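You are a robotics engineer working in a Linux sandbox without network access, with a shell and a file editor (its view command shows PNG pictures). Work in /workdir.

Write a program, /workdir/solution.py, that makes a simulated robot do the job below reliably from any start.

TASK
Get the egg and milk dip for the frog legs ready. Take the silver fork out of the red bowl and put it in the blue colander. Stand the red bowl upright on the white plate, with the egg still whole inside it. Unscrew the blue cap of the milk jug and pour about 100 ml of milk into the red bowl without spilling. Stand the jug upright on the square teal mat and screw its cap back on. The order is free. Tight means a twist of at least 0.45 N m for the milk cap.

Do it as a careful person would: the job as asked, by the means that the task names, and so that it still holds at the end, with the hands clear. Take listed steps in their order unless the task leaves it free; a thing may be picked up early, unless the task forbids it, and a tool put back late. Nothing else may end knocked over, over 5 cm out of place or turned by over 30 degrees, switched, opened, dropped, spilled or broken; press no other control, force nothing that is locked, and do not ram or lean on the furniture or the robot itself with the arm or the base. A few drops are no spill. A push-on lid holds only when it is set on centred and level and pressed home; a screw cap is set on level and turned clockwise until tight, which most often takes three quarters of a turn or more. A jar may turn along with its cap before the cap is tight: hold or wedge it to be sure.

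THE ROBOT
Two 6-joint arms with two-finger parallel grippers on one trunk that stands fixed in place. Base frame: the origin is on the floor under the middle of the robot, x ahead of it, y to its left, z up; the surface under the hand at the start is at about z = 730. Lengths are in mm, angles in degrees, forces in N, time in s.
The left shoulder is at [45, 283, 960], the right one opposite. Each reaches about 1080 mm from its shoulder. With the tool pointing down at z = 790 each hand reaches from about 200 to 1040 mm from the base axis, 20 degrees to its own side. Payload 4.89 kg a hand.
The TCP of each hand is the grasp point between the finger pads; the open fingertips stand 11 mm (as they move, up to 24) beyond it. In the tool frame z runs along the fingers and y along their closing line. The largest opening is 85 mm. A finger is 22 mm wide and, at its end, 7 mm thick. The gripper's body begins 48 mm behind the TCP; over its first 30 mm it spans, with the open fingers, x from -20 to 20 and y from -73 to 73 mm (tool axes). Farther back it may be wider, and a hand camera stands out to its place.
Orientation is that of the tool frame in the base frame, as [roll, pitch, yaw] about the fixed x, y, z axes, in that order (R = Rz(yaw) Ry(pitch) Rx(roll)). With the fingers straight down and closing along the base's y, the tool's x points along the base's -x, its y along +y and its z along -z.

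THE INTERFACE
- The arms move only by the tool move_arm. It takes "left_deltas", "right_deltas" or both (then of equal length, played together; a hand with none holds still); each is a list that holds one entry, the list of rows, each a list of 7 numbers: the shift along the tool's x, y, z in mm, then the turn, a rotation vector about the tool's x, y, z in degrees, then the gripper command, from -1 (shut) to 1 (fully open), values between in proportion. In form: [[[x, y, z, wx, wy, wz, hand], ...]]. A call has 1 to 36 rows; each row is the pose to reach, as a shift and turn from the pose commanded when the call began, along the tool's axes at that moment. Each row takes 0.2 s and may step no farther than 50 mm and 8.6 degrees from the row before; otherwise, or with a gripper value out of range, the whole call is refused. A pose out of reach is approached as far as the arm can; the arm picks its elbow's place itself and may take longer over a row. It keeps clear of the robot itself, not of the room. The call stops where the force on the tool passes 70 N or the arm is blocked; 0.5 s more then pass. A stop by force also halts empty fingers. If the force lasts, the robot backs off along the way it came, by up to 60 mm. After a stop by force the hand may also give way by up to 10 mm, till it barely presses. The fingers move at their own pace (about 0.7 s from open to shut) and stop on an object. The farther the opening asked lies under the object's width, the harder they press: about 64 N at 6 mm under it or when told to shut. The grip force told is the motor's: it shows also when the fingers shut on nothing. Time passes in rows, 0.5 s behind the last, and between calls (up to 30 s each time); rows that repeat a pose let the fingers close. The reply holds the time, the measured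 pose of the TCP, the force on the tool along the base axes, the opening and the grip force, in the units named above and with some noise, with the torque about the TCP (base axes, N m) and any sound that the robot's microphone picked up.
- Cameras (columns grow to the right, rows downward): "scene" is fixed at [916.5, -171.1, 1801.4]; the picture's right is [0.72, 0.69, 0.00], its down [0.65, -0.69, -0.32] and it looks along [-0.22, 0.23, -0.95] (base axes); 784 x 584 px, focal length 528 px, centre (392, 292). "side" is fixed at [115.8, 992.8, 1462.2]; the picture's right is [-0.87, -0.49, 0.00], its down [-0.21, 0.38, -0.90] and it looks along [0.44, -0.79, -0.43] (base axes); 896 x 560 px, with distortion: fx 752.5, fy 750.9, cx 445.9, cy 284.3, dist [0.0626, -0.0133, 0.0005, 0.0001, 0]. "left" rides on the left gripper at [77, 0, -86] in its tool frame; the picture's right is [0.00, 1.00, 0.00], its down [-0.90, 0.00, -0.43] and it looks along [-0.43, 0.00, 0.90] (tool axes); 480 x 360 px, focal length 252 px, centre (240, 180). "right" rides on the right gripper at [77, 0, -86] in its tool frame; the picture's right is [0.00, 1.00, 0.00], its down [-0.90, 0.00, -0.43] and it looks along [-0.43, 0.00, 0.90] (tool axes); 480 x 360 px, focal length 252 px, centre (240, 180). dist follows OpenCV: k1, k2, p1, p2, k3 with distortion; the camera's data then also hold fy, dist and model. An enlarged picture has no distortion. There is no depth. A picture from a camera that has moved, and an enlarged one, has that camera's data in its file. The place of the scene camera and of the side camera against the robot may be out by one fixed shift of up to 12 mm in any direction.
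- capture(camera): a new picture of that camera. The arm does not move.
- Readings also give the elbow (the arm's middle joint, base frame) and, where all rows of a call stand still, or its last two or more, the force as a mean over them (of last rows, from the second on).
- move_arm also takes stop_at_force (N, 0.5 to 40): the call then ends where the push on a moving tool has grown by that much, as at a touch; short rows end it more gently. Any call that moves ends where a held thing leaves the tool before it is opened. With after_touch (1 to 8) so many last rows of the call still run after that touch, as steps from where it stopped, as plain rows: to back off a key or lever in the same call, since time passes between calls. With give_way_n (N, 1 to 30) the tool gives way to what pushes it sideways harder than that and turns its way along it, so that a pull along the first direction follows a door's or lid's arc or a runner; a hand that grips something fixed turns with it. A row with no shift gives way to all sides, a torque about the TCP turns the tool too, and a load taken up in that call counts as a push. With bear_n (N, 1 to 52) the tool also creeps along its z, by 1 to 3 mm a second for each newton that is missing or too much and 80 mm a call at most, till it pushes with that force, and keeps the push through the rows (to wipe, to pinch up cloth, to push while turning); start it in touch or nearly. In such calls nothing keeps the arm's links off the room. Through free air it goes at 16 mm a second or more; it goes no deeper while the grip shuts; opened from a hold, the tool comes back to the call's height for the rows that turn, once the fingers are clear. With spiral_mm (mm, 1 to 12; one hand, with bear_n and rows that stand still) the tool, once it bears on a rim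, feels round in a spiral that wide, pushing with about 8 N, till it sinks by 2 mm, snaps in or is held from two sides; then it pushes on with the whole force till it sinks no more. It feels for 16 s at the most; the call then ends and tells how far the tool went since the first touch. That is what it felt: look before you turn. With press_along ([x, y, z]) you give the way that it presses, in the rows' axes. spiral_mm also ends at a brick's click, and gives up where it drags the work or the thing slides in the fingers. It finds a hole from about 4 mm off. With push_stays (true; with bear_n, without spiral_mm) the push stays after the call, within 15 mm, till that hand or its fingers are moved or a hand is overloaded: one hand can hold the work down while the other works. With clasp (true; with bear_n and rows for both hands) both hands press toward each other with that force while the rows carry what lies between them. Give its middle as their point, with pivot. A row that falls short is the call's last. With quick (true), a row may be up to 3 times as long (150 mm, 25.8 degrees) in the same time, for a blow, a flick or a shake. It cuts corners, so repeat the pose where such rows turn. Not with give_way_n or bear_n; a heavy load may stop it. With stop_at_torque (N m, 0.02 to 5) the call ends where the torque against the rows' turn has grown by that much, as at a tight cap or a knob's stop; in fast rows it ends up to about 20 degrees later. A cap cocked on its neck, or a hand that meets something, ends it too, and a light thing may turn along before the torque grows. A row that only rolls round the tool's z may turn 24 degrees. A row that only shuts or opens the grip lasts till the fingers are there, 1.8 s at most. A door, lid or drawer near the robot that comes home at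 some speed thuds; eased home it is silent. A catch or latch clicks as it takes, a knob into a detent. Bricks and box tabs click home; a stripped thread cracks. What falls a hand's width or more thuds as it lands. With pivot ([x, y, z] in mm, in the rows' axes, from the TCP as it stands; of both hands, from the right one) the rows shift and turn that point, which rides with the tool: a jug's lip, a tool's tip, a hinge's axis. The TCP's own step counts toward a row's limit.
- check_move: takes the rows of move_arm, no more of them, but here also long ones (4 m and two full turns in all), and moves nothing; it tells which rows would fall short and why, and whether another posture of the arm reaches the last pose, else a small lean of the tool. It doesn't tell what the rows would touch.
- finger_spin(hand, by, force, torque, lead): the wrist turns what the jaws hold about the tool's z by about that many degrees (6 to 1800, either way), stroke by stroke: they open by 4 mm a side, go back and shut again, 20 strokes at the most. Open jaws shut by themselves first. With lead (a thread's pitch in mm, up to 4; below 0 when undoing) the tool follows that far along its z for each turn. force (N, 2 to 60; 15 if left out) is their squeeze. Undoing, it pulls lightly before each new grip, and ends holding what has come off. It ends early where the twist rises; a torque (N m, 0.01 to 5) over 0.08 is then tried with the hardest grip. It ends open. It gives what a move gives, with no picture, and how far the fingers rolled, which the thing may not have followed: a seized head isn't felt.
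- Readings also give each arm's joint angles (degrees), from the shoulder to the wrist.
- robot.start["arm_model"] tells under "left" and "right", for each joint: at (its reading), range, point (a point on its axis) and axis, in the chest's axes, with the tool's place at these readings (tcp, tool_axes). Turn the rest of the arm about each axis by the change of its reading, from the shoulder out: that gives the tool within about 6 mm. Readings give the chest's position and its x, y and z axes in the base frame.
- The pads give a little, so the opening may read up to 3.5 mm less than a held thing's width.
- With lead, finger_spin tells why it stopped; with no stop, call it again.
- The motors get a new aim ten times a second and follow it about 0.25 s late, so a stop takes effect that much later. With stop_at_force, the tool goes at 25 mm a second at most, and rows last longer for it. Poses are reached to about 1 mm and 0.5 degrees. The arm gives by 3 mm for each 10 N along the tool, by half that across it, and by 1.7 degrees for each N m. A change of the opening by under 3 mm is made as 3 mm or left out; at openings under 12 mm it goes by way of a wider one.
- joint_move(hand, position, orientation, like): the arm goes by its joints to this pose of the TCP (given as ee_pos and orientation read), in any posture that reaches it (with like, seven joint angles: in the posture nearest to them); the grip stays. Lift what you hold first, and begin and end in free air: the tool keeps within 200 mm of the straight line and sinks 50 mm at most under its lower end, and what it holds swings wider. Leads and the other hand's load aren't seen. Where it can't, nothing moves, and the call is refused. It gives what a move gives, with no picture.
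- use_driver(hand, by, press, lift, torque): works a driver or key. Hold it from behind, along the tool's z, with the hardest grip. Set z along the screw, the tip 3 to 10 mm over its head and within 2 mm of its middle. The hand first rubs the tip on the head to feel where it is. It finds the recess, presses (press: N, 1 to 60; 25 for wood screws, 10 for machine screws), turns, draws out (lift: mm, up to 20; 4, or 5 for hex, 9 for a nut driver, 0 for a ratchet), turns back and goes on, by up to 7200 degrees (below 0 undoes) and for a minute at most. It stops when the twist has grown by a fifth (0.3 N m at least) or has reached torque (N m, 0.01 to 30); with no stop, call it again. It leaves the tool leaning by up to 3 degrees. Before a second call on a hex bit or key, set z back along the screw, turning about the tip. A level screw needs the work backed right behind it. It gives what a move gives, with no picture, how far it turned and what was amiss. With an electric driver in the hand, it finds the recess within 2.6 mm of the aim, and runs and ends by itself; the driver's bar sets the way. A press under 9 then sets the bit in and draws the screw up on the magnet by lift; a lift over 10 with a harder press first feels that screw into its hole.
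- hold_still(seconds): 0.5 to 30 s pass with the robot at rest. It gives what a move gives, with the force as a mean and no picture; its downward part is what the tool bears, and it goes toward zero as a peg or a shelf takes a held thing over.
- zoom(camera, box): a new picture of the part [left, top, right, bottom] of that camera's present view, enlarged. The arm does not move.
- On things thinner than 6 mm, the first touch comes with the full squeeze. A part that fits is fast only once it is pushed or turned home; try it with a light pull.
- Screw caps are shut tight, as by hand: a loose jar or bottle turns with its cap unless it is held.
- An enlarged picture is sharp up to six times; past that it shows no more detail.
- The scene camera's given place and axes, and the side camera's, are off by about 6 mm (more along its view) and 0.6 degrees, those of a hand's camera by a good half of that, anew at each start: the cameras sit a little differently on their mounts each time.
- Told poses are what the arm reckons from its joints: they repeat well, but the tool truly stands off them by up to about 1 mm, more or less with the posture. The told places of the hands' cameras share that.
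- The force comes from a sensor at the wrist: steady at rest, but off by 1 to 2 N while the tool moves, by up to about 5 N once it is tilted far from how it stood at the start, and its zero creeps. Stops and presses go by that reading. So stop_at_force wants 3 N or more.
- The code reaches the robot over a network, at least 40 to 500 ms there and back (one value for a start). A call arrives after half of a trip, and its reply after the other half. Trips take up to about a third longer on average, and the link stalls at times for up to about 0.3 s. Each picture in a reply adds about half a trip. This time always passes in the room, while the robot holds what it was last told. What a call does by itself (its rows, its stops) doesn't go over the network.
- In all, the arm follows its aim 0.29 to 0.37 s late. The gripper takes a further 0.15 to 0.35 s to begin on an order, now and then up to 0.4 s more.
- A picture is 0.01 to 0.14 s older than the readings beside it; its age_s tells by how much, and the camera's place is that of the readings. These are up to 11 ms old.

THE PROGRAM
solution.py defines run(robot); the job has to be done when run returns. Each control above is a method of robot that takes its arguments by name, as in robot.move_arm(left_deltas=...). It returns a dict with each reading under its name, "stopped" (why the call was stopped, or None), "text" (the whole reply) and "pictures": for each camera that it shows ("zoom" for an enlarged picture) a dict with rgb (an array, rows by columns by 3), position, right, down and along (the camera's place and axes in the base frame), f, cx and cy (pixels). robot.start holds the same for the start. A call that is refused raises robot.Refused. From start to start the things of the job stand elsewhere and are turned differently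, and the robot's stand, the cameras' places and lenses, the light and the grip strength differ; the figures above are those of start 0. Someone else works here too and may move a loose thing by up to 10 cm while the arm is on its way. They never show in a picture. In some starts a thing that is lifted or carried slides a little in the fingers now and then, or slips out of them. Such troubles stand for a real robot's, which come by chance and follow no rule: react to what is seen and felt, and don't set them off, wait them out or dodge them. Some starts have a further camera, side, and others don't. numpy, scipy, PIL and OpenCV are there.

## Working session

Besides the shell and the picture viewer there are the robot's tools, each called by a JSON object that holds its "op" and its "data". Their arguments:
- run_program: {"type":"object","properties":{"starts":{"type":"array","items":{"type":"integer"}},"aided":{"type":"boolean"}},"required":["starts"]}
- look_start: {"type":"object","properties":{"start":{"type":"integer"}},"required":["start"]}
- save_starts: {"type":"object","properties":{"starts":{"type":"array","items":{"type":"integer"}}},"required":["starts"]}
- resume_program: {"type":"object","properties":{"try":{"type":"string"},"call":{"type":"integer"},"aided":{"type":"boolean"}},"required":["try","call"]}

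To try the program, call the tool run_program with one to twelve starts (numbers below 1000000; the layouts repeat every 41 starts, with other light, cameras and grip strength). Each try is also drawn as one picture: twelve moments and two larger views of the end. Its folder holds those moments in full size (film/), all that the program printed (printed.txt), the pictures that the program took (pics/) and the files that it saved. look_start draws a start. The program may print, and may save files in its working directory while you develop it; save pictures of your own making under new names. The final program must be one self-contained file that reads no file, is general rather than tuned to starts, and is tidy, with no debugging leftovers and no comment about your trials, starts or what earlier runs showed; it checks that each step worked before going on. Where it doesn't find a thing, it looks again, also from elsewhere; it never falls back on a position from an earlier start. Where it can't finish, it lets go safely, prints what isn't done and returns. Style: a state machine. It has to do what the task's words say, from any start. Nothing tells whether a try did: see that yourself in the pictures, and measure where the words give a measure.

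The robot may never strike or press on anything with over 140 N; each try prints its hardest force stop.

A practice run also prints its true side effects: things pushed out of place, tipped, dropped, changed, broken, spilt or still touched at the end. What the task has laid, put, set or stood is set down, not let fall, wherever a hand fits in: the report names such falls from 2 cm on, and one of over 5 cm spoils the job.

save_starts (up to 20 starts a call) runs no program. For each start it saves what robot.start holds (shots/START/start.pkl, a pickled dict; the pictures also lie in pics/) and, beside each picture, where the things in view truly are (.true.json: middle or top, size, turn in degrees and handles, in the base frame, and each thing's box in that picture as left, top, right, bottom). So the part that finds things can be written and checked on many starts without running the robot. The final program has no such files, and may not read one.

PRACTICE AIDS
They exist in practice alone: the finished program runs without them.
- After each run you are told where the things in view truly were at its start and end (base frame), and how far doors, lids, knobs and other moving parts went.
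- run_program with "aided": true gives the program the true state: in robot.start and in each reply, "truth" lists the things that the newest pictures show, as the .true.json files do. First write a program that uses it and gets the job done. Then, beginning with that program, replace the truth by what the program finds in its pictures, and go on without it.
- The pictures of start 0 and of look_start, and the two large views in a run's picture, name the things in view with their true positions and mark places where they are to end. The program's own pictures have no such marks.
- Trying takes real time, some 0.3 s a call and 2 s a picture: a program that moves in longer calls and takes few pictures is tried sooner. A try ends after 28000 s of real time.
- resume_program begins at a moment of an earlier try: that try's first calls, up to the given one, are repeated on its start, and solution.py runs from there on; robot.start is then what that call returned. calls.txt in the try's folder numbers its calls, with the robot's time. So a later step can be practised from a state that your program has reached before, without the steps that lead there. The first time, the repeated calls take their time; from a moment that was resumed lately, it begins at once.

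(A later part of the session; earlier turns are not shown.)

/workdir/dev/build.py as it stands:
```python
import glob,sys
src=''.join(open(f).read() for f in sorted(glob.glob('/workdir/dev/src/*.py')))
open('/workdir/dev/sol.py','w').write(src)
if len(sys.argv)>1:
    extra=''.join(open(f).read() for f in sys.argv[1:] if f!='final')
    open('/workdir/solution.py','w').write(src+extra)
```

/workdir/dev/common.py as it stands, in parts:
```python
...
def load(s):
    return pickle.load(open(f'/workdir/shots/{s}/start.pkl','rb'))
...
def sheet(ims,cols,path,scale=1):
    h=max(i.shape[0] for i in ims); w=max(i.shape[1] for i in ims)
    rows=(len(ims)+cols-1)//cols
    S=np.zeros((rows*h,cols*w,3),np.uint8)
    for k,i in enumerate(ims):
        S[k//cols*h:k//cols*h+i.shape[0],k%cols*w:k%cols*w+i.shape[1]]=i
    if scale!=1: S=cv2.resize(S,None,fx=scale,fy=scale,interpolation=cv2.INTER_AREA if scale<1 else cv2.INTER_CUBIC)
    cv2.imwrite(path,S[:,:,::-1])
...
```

View /workdir/dev/out/s87.png

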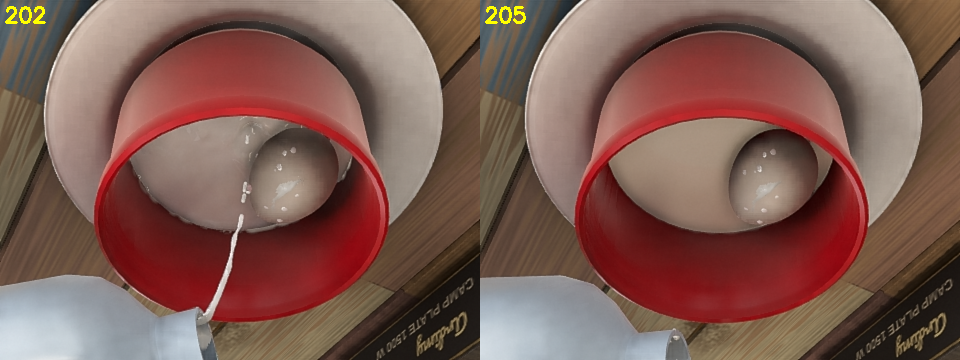

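{"op": "run_program", "data": {"starts": [90,91,92,93,94,95,96,97,98,99,100,101]}}

```text
start 90: the program ran to its end; ended at 620 s after 257 calls; force stops 0; side effects: none; picture: runs/048_start90/film.png
truly, at the start (base frame, mm): fork middle [894.0, -345.0, 877.0], turned 85.0 degrees; colander middle [870.0, -59.0, 780.0], turned -90.0 degrees; red bowl middle [907.0, -370.0, 861.0], turned -90.0 degrees; dinner plate middle [474.0, -121.0, 742.0], turned -112.0 degrees; milk jug middle [906.0, 132.0, 854.0], turned -66.0 degrees; silicone trivet middle [709.0, 223.0, 732.0], turned -125.0 degrees; dial middle [560.0, 300.0, 778.0], turned to 0.0 degrees (shut 0.0, open 355.0); milk cap middle [906.0, 132.0, 973.0], turned -66.0 degrees; kitchen timer middle [560.0, 300.0, 747.0], turned -90.0 degrees
truly, at the end (base frame, mm): fork middle [863.0, -57.0, 761.0], turned -165.0 degrees; colander middle [868.0, -59.0, 780.0], turned -90.0 degrees; red bowl middle [475.0, -121.0, 775.0], turned -92.0 degrees; dinner plate middle [474.0, -121.0, 742.0], turned -112.0 degrees; milk jug middle [711.0, 216.0, 858.0], turned -104.0 degrees; silicone trivet middle [709.0, 223.0, 732.0], turned -125.0 degrees; tongs middle [335.0, -515.0, 745.0], turned -90.0 degrees
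truly, parts that move: dial turns from 0 (shut) to 355 (open) degrees: 0 at the start, 0 to 0 on the way, 0 at the end; kitchen scale tare button slides from 0 (shut) to 2 (open) mm: -0 at the start, -0 to -0 on the way, -0 at the end; heat knob turns from 0 (shut) to 240 (open) degrees: 0 at the start, 0 to 0 on the way, 0 at the end
Poured about 96 ml.
The dip is ready.

start 91: the program ran to its end; ended at 579 s after 278 calls; force stops 0; side effects: none; picture: runs/048_start91/film.png
truly, at the start (base frame, mm): fork middle [894.0, -245.0, 877.0], turned 85.0 degrees; colander middle [870.0, 41.0, 780.0], turned -90.0 degrees; red bowl middle [907.0, -270.0, 861.0], turned -90.0 degrees; dinner plate middle [433.0, -73.0, 742.0], turned 87.0 degrees; milk jug middle [906.0, 232.0, 854.0], turned -66.0 degrees; silicone trivet middle [366.0, 206.0, 732.0], turned -168.0 degrees; dial middle [560.0, 400.0, 778.0], turned to 0.0 degrees (shut 0.0, open 355.0); kitchen timer middle [560.0, 400.0, 747.0], turned -90.0 degrees; milk cap middle [906.0, 232.0, 973.0], turned -66.0 degrees; heat knob middle [635.0, -440.0, 772.0], turned to 0.0 degrees (shut 0.0, open 240.0)
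truly, at the end (base frame, mm): fork middle [863.0, 41.0, 762.0], turned -166.0 degrees; colander middle [870.0, 41.0, 780.0], turned -90.0 degrees; red bowl middle [434.0, -72.0, 775.0], turned -89.0 degrees; dinner plate middle [433.0, -73.0, 742.0], turned 87.0 degrees; milk jug middle [369.0, 202.0, 858.0], turned -72.0 degrees; silicone trivet middle [366.0, 205.0, 732.0], turned -168.0 degrees; milk cap middle [369.0, 202.0, 977.0], turned -37.0 degrees; hot plate plug middle [550.0, -662.0, 812.0], turned 180.0 degrees; tongs middle [335.0, -415.0, 745.0], turned -90.0 degrees
truly, parts that move: dial turns from 0 (shut) to 355 (open) degrees: 0 at the start, 0 to 0 on the way, 0 at the end; heat knob turns from 0 (shut) to 240 (open) degrees: 0 at the start, 0 to 0 on the way, 0 at the end; kitchen scale tare button slides from 0 (shut) to 2 (open) mm: -0 at the start, -0 to -0 on the way, -0 at the end
Poured about 92 ml.
RETURN_JUG: the jug's cap slipped out of the fingers
The dip is ready.

start 92: the program ran to its end; ended at 571 s after 257 calls; force stops 0; side effects: none; picture: runs/048_start92/film.png
truly, at the start (base frame, mm): fork middle [845.0, -145.0, 877.0], turned 85.0 degrees; colander middle [820.0, 141.0, 780.0], turned -90.0 degrees; red bowl middle [857.0, -170.0, 861.0], turned -90.0 degrees; dinner plate middle [439.0, 30.0, 742.0], turned 87.0 degrees; milk jug middle [856.0, 332.0, 854.0], turned -66.0 degrees; silicone trivet middle [608.0, 228.0, 732.0], turned -76.0 degrees; milk cap middle [856.0, 332.0, 973.0], turned -66.0 degrees
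truly, at the end (base frame, mm): fork middle [806.0, 139.0, 763.0], turned -168.0 degrees; colander middle [821.0, 142.0, 780.0], turned -93.0 degrees; red bowl middle [439.0, 29.0, 775.0], turned -89.0 degrees; dinner plate middle [439.0, 30.0, 742.0], turned 87.0 degrees; milk jug middle [611.0, 224.0, 858.0], turned -101.0 degrees; silicone trivet middle [608.0, 228.0, 732.0], turned -76.0 degrees; hot plate plug middle [500.0, -562.0, 812.0], turned -180.0 degrees; dial middle [510.0, 500.0, 778.0], turned to 0.0 degrees (shut 0.0, open 355.0); milk cap middle [611.0, 224.0, 977.0], turned 178.0 degrees; kitchen timer middle [510.0, 500.0, 747.0], turned -90.0 degrees; kitchen scale tare button middle [484.0, 615.0, 749.0], slid to -0.0 (shut 0.0, open 2.0)
truly, parts that move: dial turns from 0 (shut) to 355 (open) degrees: 0 at the start, 0 to 0 on the way, 0 at the end; kitchen scale tare button slides from 0 (shut) to 2 (open) mm: -0 at the start, -0 to -0 on the way, -0 at the end; heat knob turns from 0 (shut) to 240 (open) degrees: 0 at the start, 0 to 0 on the way, 0 at the end
Poured about 102 ml.
The dip is ready.

start 93: the program ran to its end; ended at 569 s after 255 calls; force stops 0; side effects: none; picture: runs/048_start93/film.png
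truly, at the start (base frame, mm): fork middle [844.0, -245.0, 877.0], turned 85.0 degrees; colander middle [820.0, 41.0, 780.0], turned -90.0 degrees; red bowl middle [857.0, -270.0, 861.0], turned -90.0 degrees; dinner plate middle [376.0, -131.0, 742.0], turned 89.0 degrees; milk jug middle [856.0, 232.0, 854.0], turned -66.0 degrees; silicone trivet middle [426.0, 235.0, 732.0], turned 132.0 degrees; milk cap middle [856.0, 232.0, 973.0], turned -66.0 degrees; dial middle [510.0, 400.0, 778.0], turned to 0.0 degrees (shut 0.0, open 355.0)
truly, at the end (base frame, mm): fork middle [805.0, 40.0, 763.0], turned -167.0 degrees; colander middle [818.0, 41.0, 780.0], turned -91.0 degrees; red bowl middle [376.0, -131.0, 775.0], turned -89.0 degrees; dinner plate middle [376.0, -131.0, 742.0], turned 89.0 degrees; milk jug middle [419.0, 228.0, 858.0], turned -71.0 degrees; silicone trivet middle [425.0, 235.0, 732.0], turned 132.0 degrees; milk cap middle [419.0, 228.0, 977.0], turned -161.0 degrees; hot plate plug middle [500.0, -662.0, 812.0], turned 180.0 degrees; dial middle [510.0, 400.0, 778.0], turned to 0.0 degrees (shut 0.0, open 355.0); kitchen scale tare button middle [484.0, 515.0, 749.0], slid to -0.0 (shut 0.0, open 2.0); tongs middle [285.0, -415.0, 745.0], turned -90.0 degrees
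truly, parts that move: dial turns from 0 (shut) to 355 (open) degrees: 0 at the start, 0 to 0 on the way, 0 at the end; kitchen scale tare button slides from 0 (shut) to 2 (open) mm: -0 at the start, -0 to -0 on the way, -0 at the end; heat knob turns from 0 (shut) to 240 (open) degrees: 0 at the start, 0 to 0 on the way, 0 at the end
Poured about 98 ml.
The dip is ready.

start 94: the program ran to its end; ended at 579 s after 247 calls; force stops 0; side effects: none; picture: runs/048_start94/film.png
truly, at the start (base frame, mm): fork middle [895.0, -245.0, 877.0], turned 85.0 degrees; colander middle [870.0, 41.0, 780.0], turned -90.0 degrees; red bowl middle [907.0, -270.0, 861.0], turned -90.0 degrees; dinner plate middle [497.0, 95.0, 742.0], turned -68.0 degrees; milk jug middle [906.0, 232.0, 854.0], turned -66.0 degrees; silicone trivet middle [425.0, 308.0, 732.0], turned -177.0 degrees; milk cap middle [906.0, 232.0, 973.0], turned -66.0 degrees; dial middle [560.0, 400.0, 778.0], turned to 0.0 degrees (shut 0.0, open 355.0); kitchen timer middle [560.0, 400.0, 747.0], turned -90.0 degrees; standing whisk middle [765.0, 534.0, 851.0], turned -90.0 degrees; paper towel roll middle [887.0, 477.0, 880.0], turned -90.0 degrees
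truly, at the end (base frame, mm): fork middle [862.0, 40.0, 762.0], turned -165.0 degrees; colander middle [869.0, 40.0, 780.0], turned -89.0 degrees; red bowl middle [497.0, 95.0, 775.0], turned -89.0 degrees; dinner plate middle [497.0, 95.0, 742.0], turned -68.0 degrees; milk jug middle [433.0, 309.0, 858.0], turned -70.0 degrees; silicone trivet middle [426.0, 308.0, 732.0], turned -177.0 degrees; milk cap middle [433.0, 309.0, 977.0], turned -161.0 degrees; hot plate plug middle [550.0, -662.0, 812.0], turned -180.0 degrees; tongs middle [335.0, -415.0, 745.0], turned -90.0 degrees
truly, parts that move: dial turns from 0 (shut) to 355 (open) degrees: 0 at the start, 0 to 0 on the way, 0 at the end; kitchen scale tare button slides from 0 (shut) to 2 (open) mm: -0 at the start, -0 to -0 on the way, -0 at the end; heat knob turns from 0 (shut) to 240 (open) degrees: 0 at the start, 0 to 0 on the way, 0 at the end
Poured about 94 ml.
The dip is ready.

start 95: the program ran to its end; ended at 584 s after 241 calls; force stops 0; side effects: none; picture: runs/048_start95/film.png
truly, at the start (base frame, mm): fork middle [894.0, -245.0, 877.0], turned 85.0 degrees; colander middle [870.0, 41.0, 780.0], turned -90.0 degrees; red bowl middle [907.0, -270.0, 861.0], turned -90.0 degrees; dinner plate middle [369.0, -60.0, 742.0], turned -4.0 degrees; milk jug middle [906.0, 232.0, 854.0], turned -66.0 degrees; silicone trivet middle [511.0, 136.0, 732.0], turned -37.0 degrees
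truly, at the end (base frame, mm): fork middle [857.0, 39.0, 763.0], turned -166.0 degrees; colander middle [868.0, 40.0, 780.0], turned -90.0 degrees; red bowl middle [368.0, -61.0, 775.0], turned -89.0 degrees; dinner plate middle [369.0, -60.0, 742.0], turned -4.0 degrees; milk jug middle [511.0, 131.0, 858.0], turned -96.0 degrees; silicone trivet middle [511.0, 136.0, 732.0], turned -37.0 degrees; hot plate plug middle [550.0, -662.0, 812.0], turned 180.0 degrees; tongs middle [335.0, -415.0, 745.0], turned -90.0 degrees
truly, parts that move: dial turns from 0 (shut) to 355 (open) degrees: 0 at the start, 0 to 0 on the way, 0 at the end; kitchen scale tare button slides from 0 (shut) to 2 (open) mm: -0 at the start, -0 to -0 on the way, -0 at the end; heat knob turns from 0 (shut) to 240 (open) degrees: 0 at the start, 0 to 0 on the way, 0 at the end
Poured about 97 ml.
The dip is ready.

start 96: the program ran to its end; ended at 571 s after 259 calls; force stops 0; side effects: none; picture: runs/048_start96/film.png
truly, at the start (base frame, mm): fork middle [895.0, -345.0, 877.0], turned 85.0 degrees; colander middle [870.0, -59.0, 780.0], turned -90.0 degrees; red bowl middle [907.0, -370.0, 861.0], turned -90.0 degrees; dinner plate middle [493.0, -281.0, 742.0], turned 92.0 degrees; milk jug middle [906.0, 132.0, 854.0], turned -66.0 degrees; silicone trivet middle [534.0, -67.0, 732.0], turned 67.0 degrees
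truly, at the end (base frame, mm): fork middle [858.0, -60.0, 763.0], turned -166.0 degrees; colander middle [869.0, -59.0, 780.0], turned -90.0 degrees; red bowl middle [494.0, -280.0, 775.0], turned -93.0 degrees; dinner plate middle [493.0, -281.0, 742.0], turned 92.0 degrees; milk jug middle [542.0, -71.0, 858.0], turned -119.0 degrees; silicone trivet middle [533.0, -67.0, 732.0], turned 67.0 degrees; tongs middle [335.0, -515.0, 745.0], turned -90.0 degrees
truly, parts that move: dial turns from 0 (shut) to 355 (open) degrees: 0 at the start, 0 to 0 on the way, 0 at the end; heat knob turns from 0 (shut) to 240 (open) degrees: 0 at the start, 0 to 0 on the way, 0 at the end
Poured about 98 ml.
The dip is ready.

start 97: the program ran to its end; ended at 565 s after 244 calls; force stops 0; side effects: none; picture: runs/048_start97/film.png
truly, at the start (base frame, mm): fork middle [944.0, -245.0, 877.0], turned 85.0 degrees; colander middle [920.0, 41.0, 780.0], turned -90.0 degrees; red bowl middle [957.0, -270.0, 861.0], turned -90.0 degrees; dinner plate middle [562.0, -64.0, 742.0], turned 0.0 degrees; milk jug middle [956.0, 232.0, 854.0], turned -66.0 degrees; silicone trivet middle [412.0, 141.0, 732.0], turned 4.0 degrees; heat knob middle [685.0, -440.0, 772.0], turned to 0.0 degrees (shut 0.0, open 240.0)
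truly, at the end (base frame, mm): fork middle [907.0, 38.0, 763.0], turned -165.0 degrees; colander middle [918.0, 39.0, 780.0], turned -89.0 degrees; red bowl middle [561.0, -64.0, 775.0], turned -89.0 degrees; dinner plate middle [562.0, -64.0, 742.0], turned 0.0 degrees; milk jug middle [417.0, 134.0, 858.0], turned -81.0 degrees; silicone trivet middle [412.0, 141.0, 732.0], turned 4.0 degrees; milk cap middle [417.0, 134.0, 977.0], turned -168.0 degrees; tongs middle [385.0, -415.0, 745.0], turned -90.0 degrees
truly, parts that move: heat knob turns from 0 (shut) to 240 (open) degrees: 0 at the start, 0 to 0 on the way, 0 at the end; dial turns from 0 (shut) to 355 (open) degrees: 0 at the start, 0 to 0 on the way, 0 at the end
Poured about 94 ml.
The dip is ready.

start 98: the program ran to its end; ended at 540 s after 256 calls; force stops 0; side effects: none; picture: runs/048_start98/film.png
truly, at the start (base frame, mm): fork middle [844.0, -245.0, 877.0], turned 85.0 degrees; colander middle [820.0, 41.0, 780.0], turned -90.0 degrees; red bowl middle [857.0, -270.0, 861.0], turned -90.0 degrees; dinner plate middle [474.0, -348.0, 742.0], turned -2.0 degrees; milk jug middle [856.0, 232.0, 854.0], turned -66.0 degrees; silicone trivet middle [373.0, 155.0, 732.0], turned 98.0 degrees; milk cap middle [856.0, 232.0, 973.0], turned -66.0 degrees; heat knob middle [585.0, -440.0, 772.0], turned to 0.0 degrees (shut 0.0, open 240.0)
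truly, at the end (base frame, mm): fork middle [813.0, 40.0, 762.0], turned -164.0 degrees; colander middle [820.0, 40.0, 780.0], turned -89.0 degrees; red bowl middle [474.0, -348.0, 775.0], turned -90.0 degrees; dinner plate middle [474.0, -348.0, 742.0], turned -2.0 degrees; milk jug middle [380.0, 154.0, 858.0], turned -76.0 degrees; silicone trivet middle [374.0, 154.0, 732.0], turned 98.0 degrees; hot plate plug middle [500.0, -662.0, 812.0], turned 180.0 degrees; milk cap middle [380.0, 154.0, 977.0], turned -164.0 degrees; dial middle [510.0, 400.0, 778.0], turned to 0.0 degrees (shut 0.0, open 355.0); kitchen scale tare button middle [484.0, 515.0, 749.0], slid to -0.0 (shut 0.0, open 2.0); tongs middle [285.0, -415.0, 745.0], turned -90.0 degrees
truly, parts that move: heat knob turns from 0 (shut) to 240 (open) degrees: 0 at the start, 0 to 0 on the way, 0 at the end; dial turns from 0 (shut) to 355 (open) degrees: 0 at the start, 0 to 0 on the way, 0 at the end; kitchen scale tare button slides from 0 (shut) to 2 (open) mm: -0 at the start, -0 to -0 on the way, -0 at the end
Poured about 98 ml.
The dip is ready.

start 99: the program ran to its end; ended at 551 s after 244 calls; force stops 0; side effects: none; picture: runs/048_start99/film.png
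truly, at the start (base frame, mm): fork middle [845.0, -245.0, 877.0], turned 85.0 degrees; colander middle [820.0, 41.0, 780.0], turned -90.0 degrees; red bowl middle [857.0, -270.0, 861.0], turned -90.0 degrees; dinner plate middle [458.0, -256.0, 742.0], turned 86.0 degrees; milk jug middle [856.0, 232.0, 854.0], turned -66.0 degrees; silicone trivet middle [494.0, 245.0, 732.0], turned -104.0 degrees; milk cap middle [856.0, 232.0, 973.0], turned -66.0 degrees; dial middle [510.0, 400.0, 778.0], turned to 0.0 degrees (shut 0.0, open 355.0); kitchen timer middle [510.0, 400.0, 747.0], turned -90.0 degrees
truly, at the end (base frame, mm): fork middle [809.0, 42.0, 763.0], turned -166.0 degrees; colander middle [819.0, 41.0, 780.0], turned -91.0 degrees; red bowl middle [458.0, -257.0, 775.0], turned -89.0 degrees; dinner plate middle [458.0, -256.0, 742.0], turned 86.0 degrees; milk jug middle [493.0, 234.0, 858.0], turned -96.0 degrees; silicone trivet middle [494.0, 245.0, 732.0], turned -104.0 degrees; milk cap middle [493.0, 234.0, 977.0], turned 177.0 degrees; hot plate plug middle [500.0, -662.0, 812.0], turned -180.0 degrees; dial middle [510.0, 400.0, 778.0], turned to 0.0 degrees (shut 0.0, open 355.0); kitchen scale tare button middle [484.0, 515.0, 749.0], slid to -0.0 (shut 0.0, open 2.0); tongs middle [285.0, -415.0, 745.0], turned -90.0 degrees
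truly, parts that move: dial turns from 0 (shut) to 355 (open) degrees: 0 at the start, 0 to 0 on the way, 0 at the end; kitchen scale tare button slides from 0 (shut) to 2 (open) mm: -0 at the start, -0 to -0 on the way, -0 at the end; heat knob turns from 0 (shut) to 240 (open) degrees: 0 at the start, 0 to 0 on the way, 0 at the end
Poured about 92 ml.
The dip is ready.

start 100: the program ran to its end; ended at 546 s after 254 calls; force stops 0; side effects: none; picture: runs/048_start100/film.png
truly, at the start (base frame, mm): fork middle [845.0, -195.0, 877.0], turned 85.0 degrees; colander middle [820.0, 91.0, 780.0], turned -90.0 degrees; red bowl middle [857.0, -220.0, 861.0], turned -90.0 degrees; dinner plate middle [461.0, -89.0, 742.0], turned 15.0 degrees; milk jug middle [856.0, 282.0, 854.0], turned -66.0 degrees; silicone trivet middle [680.0, 433.0, 732.0], turned -2.0 degrees; milk cap middle [856.0, 282.0, 973.0], turned -66.0 degrees
truly, at the end (base frame, mm): fork middle [812.0, 93.0, 763.0], turned -166.0 degrees; colander middle [820.0, 90.0, 780.0], turned -89.0 degrees; red bowl middle [461.0, -90.0, 775.0], turned -86.0 degrees; dinner plate middle [461.0, -89.0, 742.0], turned 15.0 degrees; milk jug middle [678.0, 426.0, 858.0], turned -92.0 degrees; silicone trivet middle [680.0, 433.0, 732.0], turned -2.0 degrees; milk cap middle [678.0, 426.0, 977.0], turned 161.0 degrees; hot plate plug middle [500.0, -612.0, 812.0], turned -180.0 degrees; dial middle [510.0, 450.0, 778.0], turned to 0.0 degrees (shut 0.0, open 355.0); kitchen scale tare button middle [484.0, 565.0, 749.0], slid to -0.0 (shut 0.0, open 2.0)
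truly, parts that move: dial turns from 0 (shut) to 355 (open) degrees: 0 at the start, 0 to 0 on the way, 0 at the end; kitchen scale tare button slides from 0 (shut) to 2 (open) mm: -0 at the start, -0 to -0 on the way, -0 at the end; heat knob turns from 0 (shut) to 240 (open) degrees: 0 at the start, 0 to 0 on the way, 0 at the end
Poured about 92 ml.
The dip is ready.

start 101: the program ran to its end; ended at 499 s after 254 calls; force stops 0; side effects: none; picture: runs/048_start101/film.png
truly, at the start (base frame, mm): fork middle [844.0, -245.0, 877.0], turned 85.0 degrees; colander middle [820.0, 41.0, 780.0], turned -90.0 degrees; red bowl middle [857.0, -270.0, 861.0], turned -90.0 degrees; dinner plate middle [543.0, 78.0, 742.0], turned 7.0 degrees; milk jug middle [856.0, 232.0, 854.0], turned -66.0 degrees; silicone trivet middle [402.0, 285.0, 732.0], turned -173.0 degrees; milk cap middle [856.0, 232.0, 973.0], turned -66.0 degrees
truly, at the end (base frame, mm): fork middle [813.0, 42.0, 761.0], turned -166.0 degrees; colander middle [819.0, 41.0, 780.0], turned -90.0 degrees; red bowl middle [542.0, 78.0, 775.0], turned -89.0 degrees; dinner plate middle [543.0, 78.0, 742.0], turned 7.0 degrees; milk jug middle [401.0, 280.0, 858.0], turned -65.0 degrees; silicone trivet middle [402.0, 284.0, 732.0], turned -172.0 degrees; milk cap middle [401.0, 280.0, 977.0], turned -157.0 degrees; hot plate plug middle [500.0, -662.0, 812.0], turned 180.0 degrees; dial middle [510.0, 400.0, 778.0], turned to 0.0 degrees (shut 0.0, open 355.0); kitchen scale tare button middle [484.0, 515.0, 749.0], slid to -0.0 (shut 0.0, open 2.0); tongs middle [285.0, -415.0, 745.0], turned -90.0 degrees
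truly, parts that move: dial turns from 0 (shut) to 355 (open) degrees: 0 at the start, 0 to 0 on the way, 0 at the end; kitchen scale tare button slides from 0 (shut) to 2 (open) mm: -0 at the start, -0 to -0 on the way, -0 at the end; heat knob turns from 0 (shut) to 240 (open) degrees: 0 at the start, 0 to 0 on the way, 0 at the end
Poured about 99 ml.
The dip is ready.
```

```bash
cd /workdir/dev; cat > plates.py <<'E'
"""last gauge picture of each try"""
import glob,cv2,sys,json,numpy as np
from common import sheet
ims=[]
for run in sys.argv[1:]:
  for d in sorted(glob.glob(f'/workdir/runs/{run}_*'),key=lambda d:int(d.split('start')[1])):
    fs=sorted(glob.glob(d+'/pics/*_zoom.json')); J=[json.load(open(f)) for f in fs]
    P=np.array([list(j.get('position',[0,0,0]))+[j.get('f',0)/5] for j in J],float)
    near=np.linalg.norm(P[:,None]-P[None],axis=2)<3
    f=fs[np.flatnonzero(near[np.argmax(near.sum(1))])[-1]]
    im=cv2.resize(cv2.imread(f.replace('.json','.png'))[:,:,::-1],(480,360)).copy(); cv2.putText(im,d.split('/')[-1],(4,22),0,0.7,(255,255,0),2); ims.append(im)
sheet(ims,6 if len(ims)>12 else 4,'/workdir/dev/out/plates.png',0.66 if len(ims)>12 else 0.8)
E
python3 plates.py 048; cp /workdir/solution.py /workdir/dev/solution_048.py; tail -75 /workdir/runs/048_start91/calls.txt | cut -c1-150
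```

```text
204 389.7 s move_arm
205 395.0 s move_arm
206 397.2 s move_arm
207 401.2 s move_arm
208 402.8 s move_arm
209 406.9 s move_arm
210 407.0 s zoom
211 409.5 s move_arm
212 411.1 s move_arm
213 413.4 s move_arm
214 418.7 s move_arm
215 420.4 s move_arm
216 420.4 s zoom
217 420.6 s capture
218 426.4 s move_arm
219 430.4 s move_arm
220 432.2 s move_arm
221 434.5 s move_arm
222 435.0 s zoom
223 436.9 s move_arm
224 440.6 s move_arm
225 440.6 s zoom
226 442.4 s move_arm
227 442.5 s capture
228 444.7 s move_arm
229 448.9 s move_arm
230 452.1 s move_arm
231 452.1 s capture
232 456.9 s move_arm
233 459.3 s move_arm
234 459.4 s zoom
235 462.2 s move_arm
236 466.6 s move_arm
237 469.3 s move_arm
238 469.4 s zoom
239 471.7 s move_arm
240 473.5 s move_arm
241 476.3 s move_arm
242 478.4 s move_arm
243 480.0 s move_arm
244 483.3 s move_arm
245 485.7 s move_arm
246 487.0 s move_arm
247 489.5 s move_arm
248 492.3 s move_arm
249 497.7 s move_arm
250 497.8 s zoom
251 497.9 s zoom
252 503.2 s move_arm
253 503.3 s zoom
254 505.0 s move_arm
255 508.3 s move_arm
256 510.3 s move_arm
257 512.3 s move_arm
258 512.4 s zoom
259 514.8 s move_arm
260 514.9 s zoom
261 517.2 s move_arm
262 521.0 s move_arm
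263 522.7 s move_arm
264 526.8 s move_arm
265 558.1 s finger_spin
266 559.3 s move_arm
267 561.6 s move_arm
268 563.3 s move_arm
269 565.5 s move_arm
270 568.1 s move_arm
271 568.2 s zoom
272 571.4 s move_arm
273 573.6 s move_arm
274 577.9 s move_arm
275 577.9 s zoom
276 578.2 s zoom
277 578.4 s zoom
278 578.5 s zoom
```

View /workdir/dev/out/plates.png

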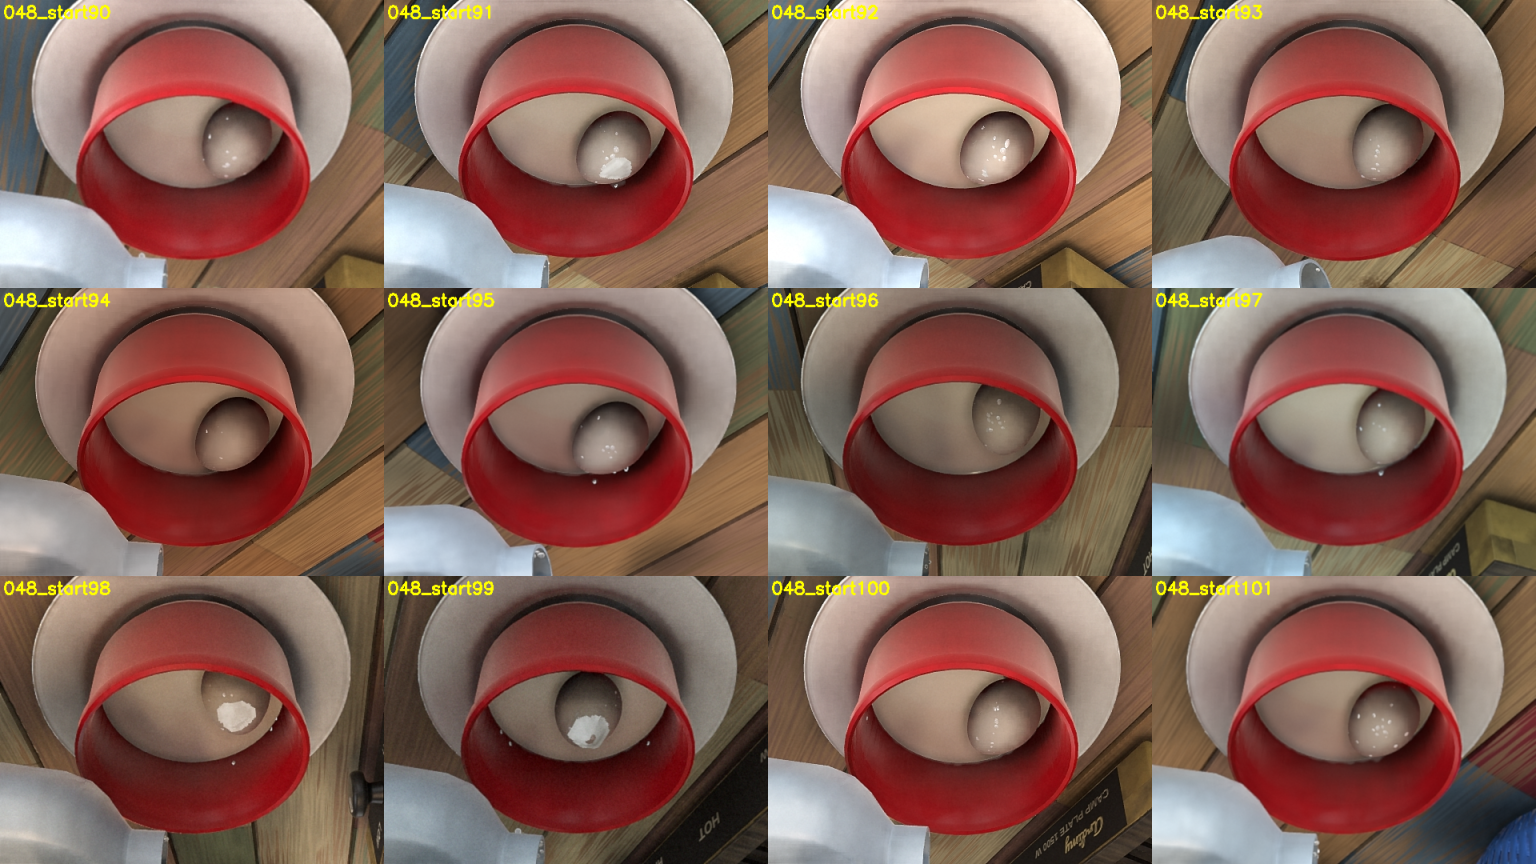

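View /workdir/runs/048_start91/film.png

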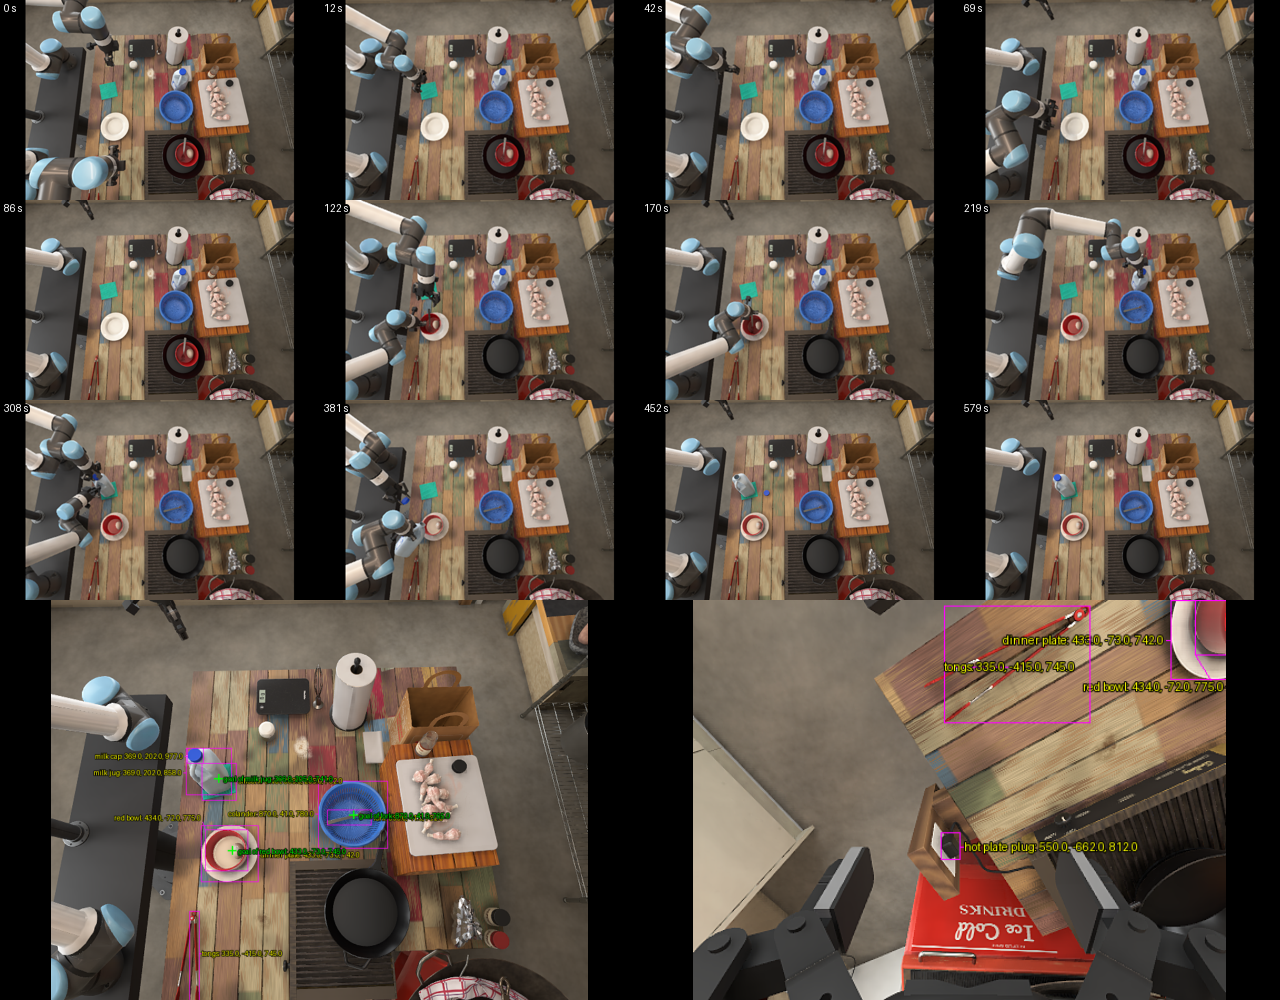

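```bash
cd /workdir/dev; ls /workdir/runs/048_start91/pics/*left.png | tr '\n' ' '; python3 - <<'E'
import glob,cv2,json,numpy as np
from common import sheet
ims=[]
for s in (98,99):
    d=f'/workdir/runs/048_start{s}'
    fs=sorted(glob.glob(d+'/pics/*_zoom.json')); J=[json.load(open(f)) for f in fs]
    P=np.array([list(j.get('position',[0,0,0]))+[j.get('f',0)/5] for j in J],float)
    near=np.linalg.norm(P[:,None]-P[None],axis=2)<3
    idx=np.flatnonzero(near[np.argmax(near.sum(1))])
    for k in idx[np.linspace(2,len(idx)-1,4).astype(int)]:
        im=cv2.resize(cv2.imread(fs[k].replace('.json','.png'))[:,:,::-1],(480,360)).copy()
        im=cv2.resize(im[90:270,130:370],(400,300),interpolation=cv2.INTER_CUBIC)
        cv2.putText(im,f'{s} '+fs[k].split('/')[-1][:3],(4,22),0,0.7,(255,255,0),2); ims.append(im)
for f in sorted(glob.glob('/workdir/runs/048_start91/pics/*_left.png'))[-4:]:
    im=cv2.resize(cv2.imread(f)[:,:,::-1],(400,300)).copy(); cv2.putText(im,'91 '+f.split('/')[-1][:3],(4,22),0,0.7,(255,255,0),2); ims.append(im)
sheet(ims,4,'/workdir/dev/out/egg.png',0.9)
E
```

```text
/workdir/runs/048_start91/pics/000_left.png /workdir/runs/048_start91/pics/001_left.png /workdir/runs/048_start91/pics/184_left.png /workdir/runs/048_start91/pics/252_left.png /workdir/runs/048_start91/pics/263_left.png 
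```

View /workdir/dev/out/egg.png

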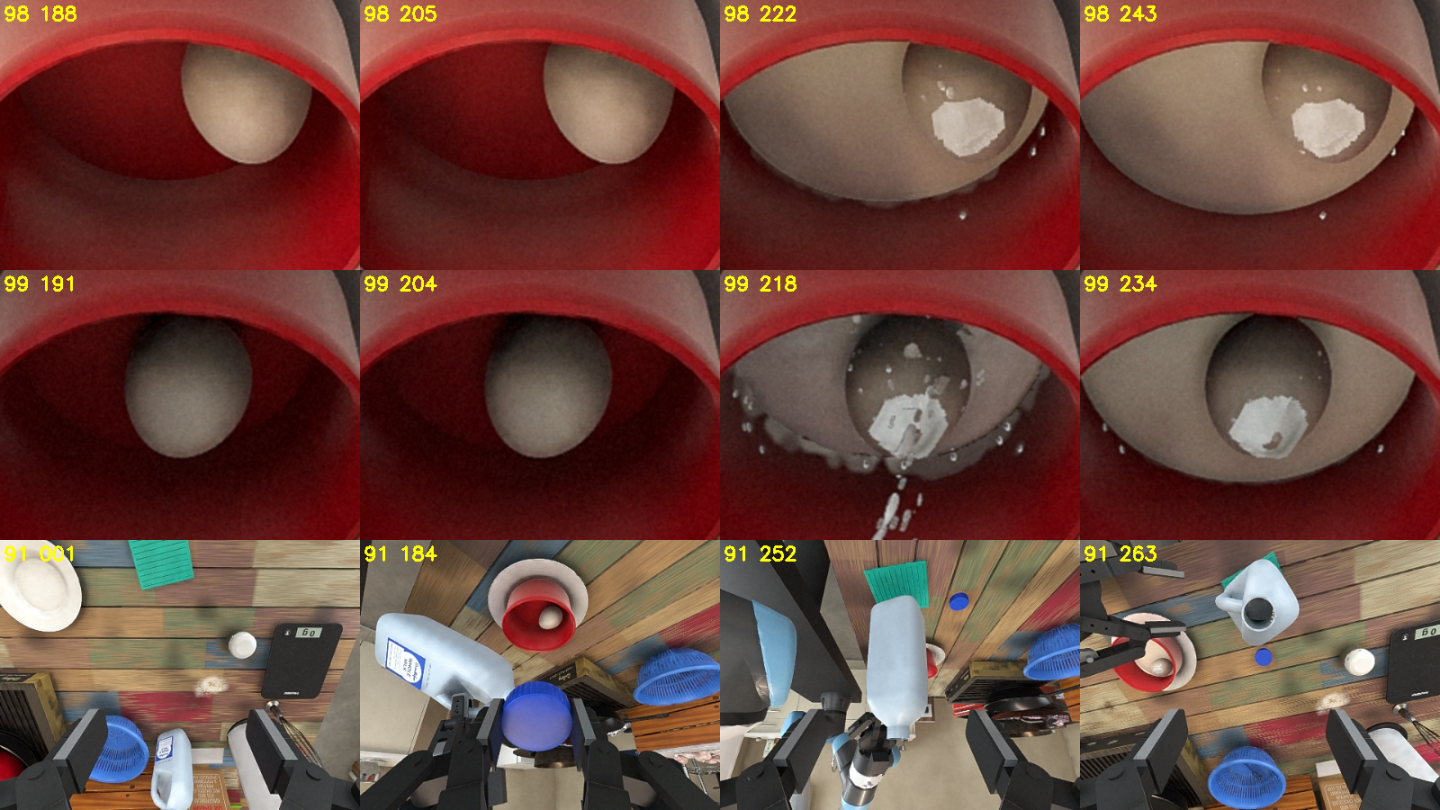

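```bash
cd /workdir/dev; python3 build.py dbg.py
```

```text
(no output)
```

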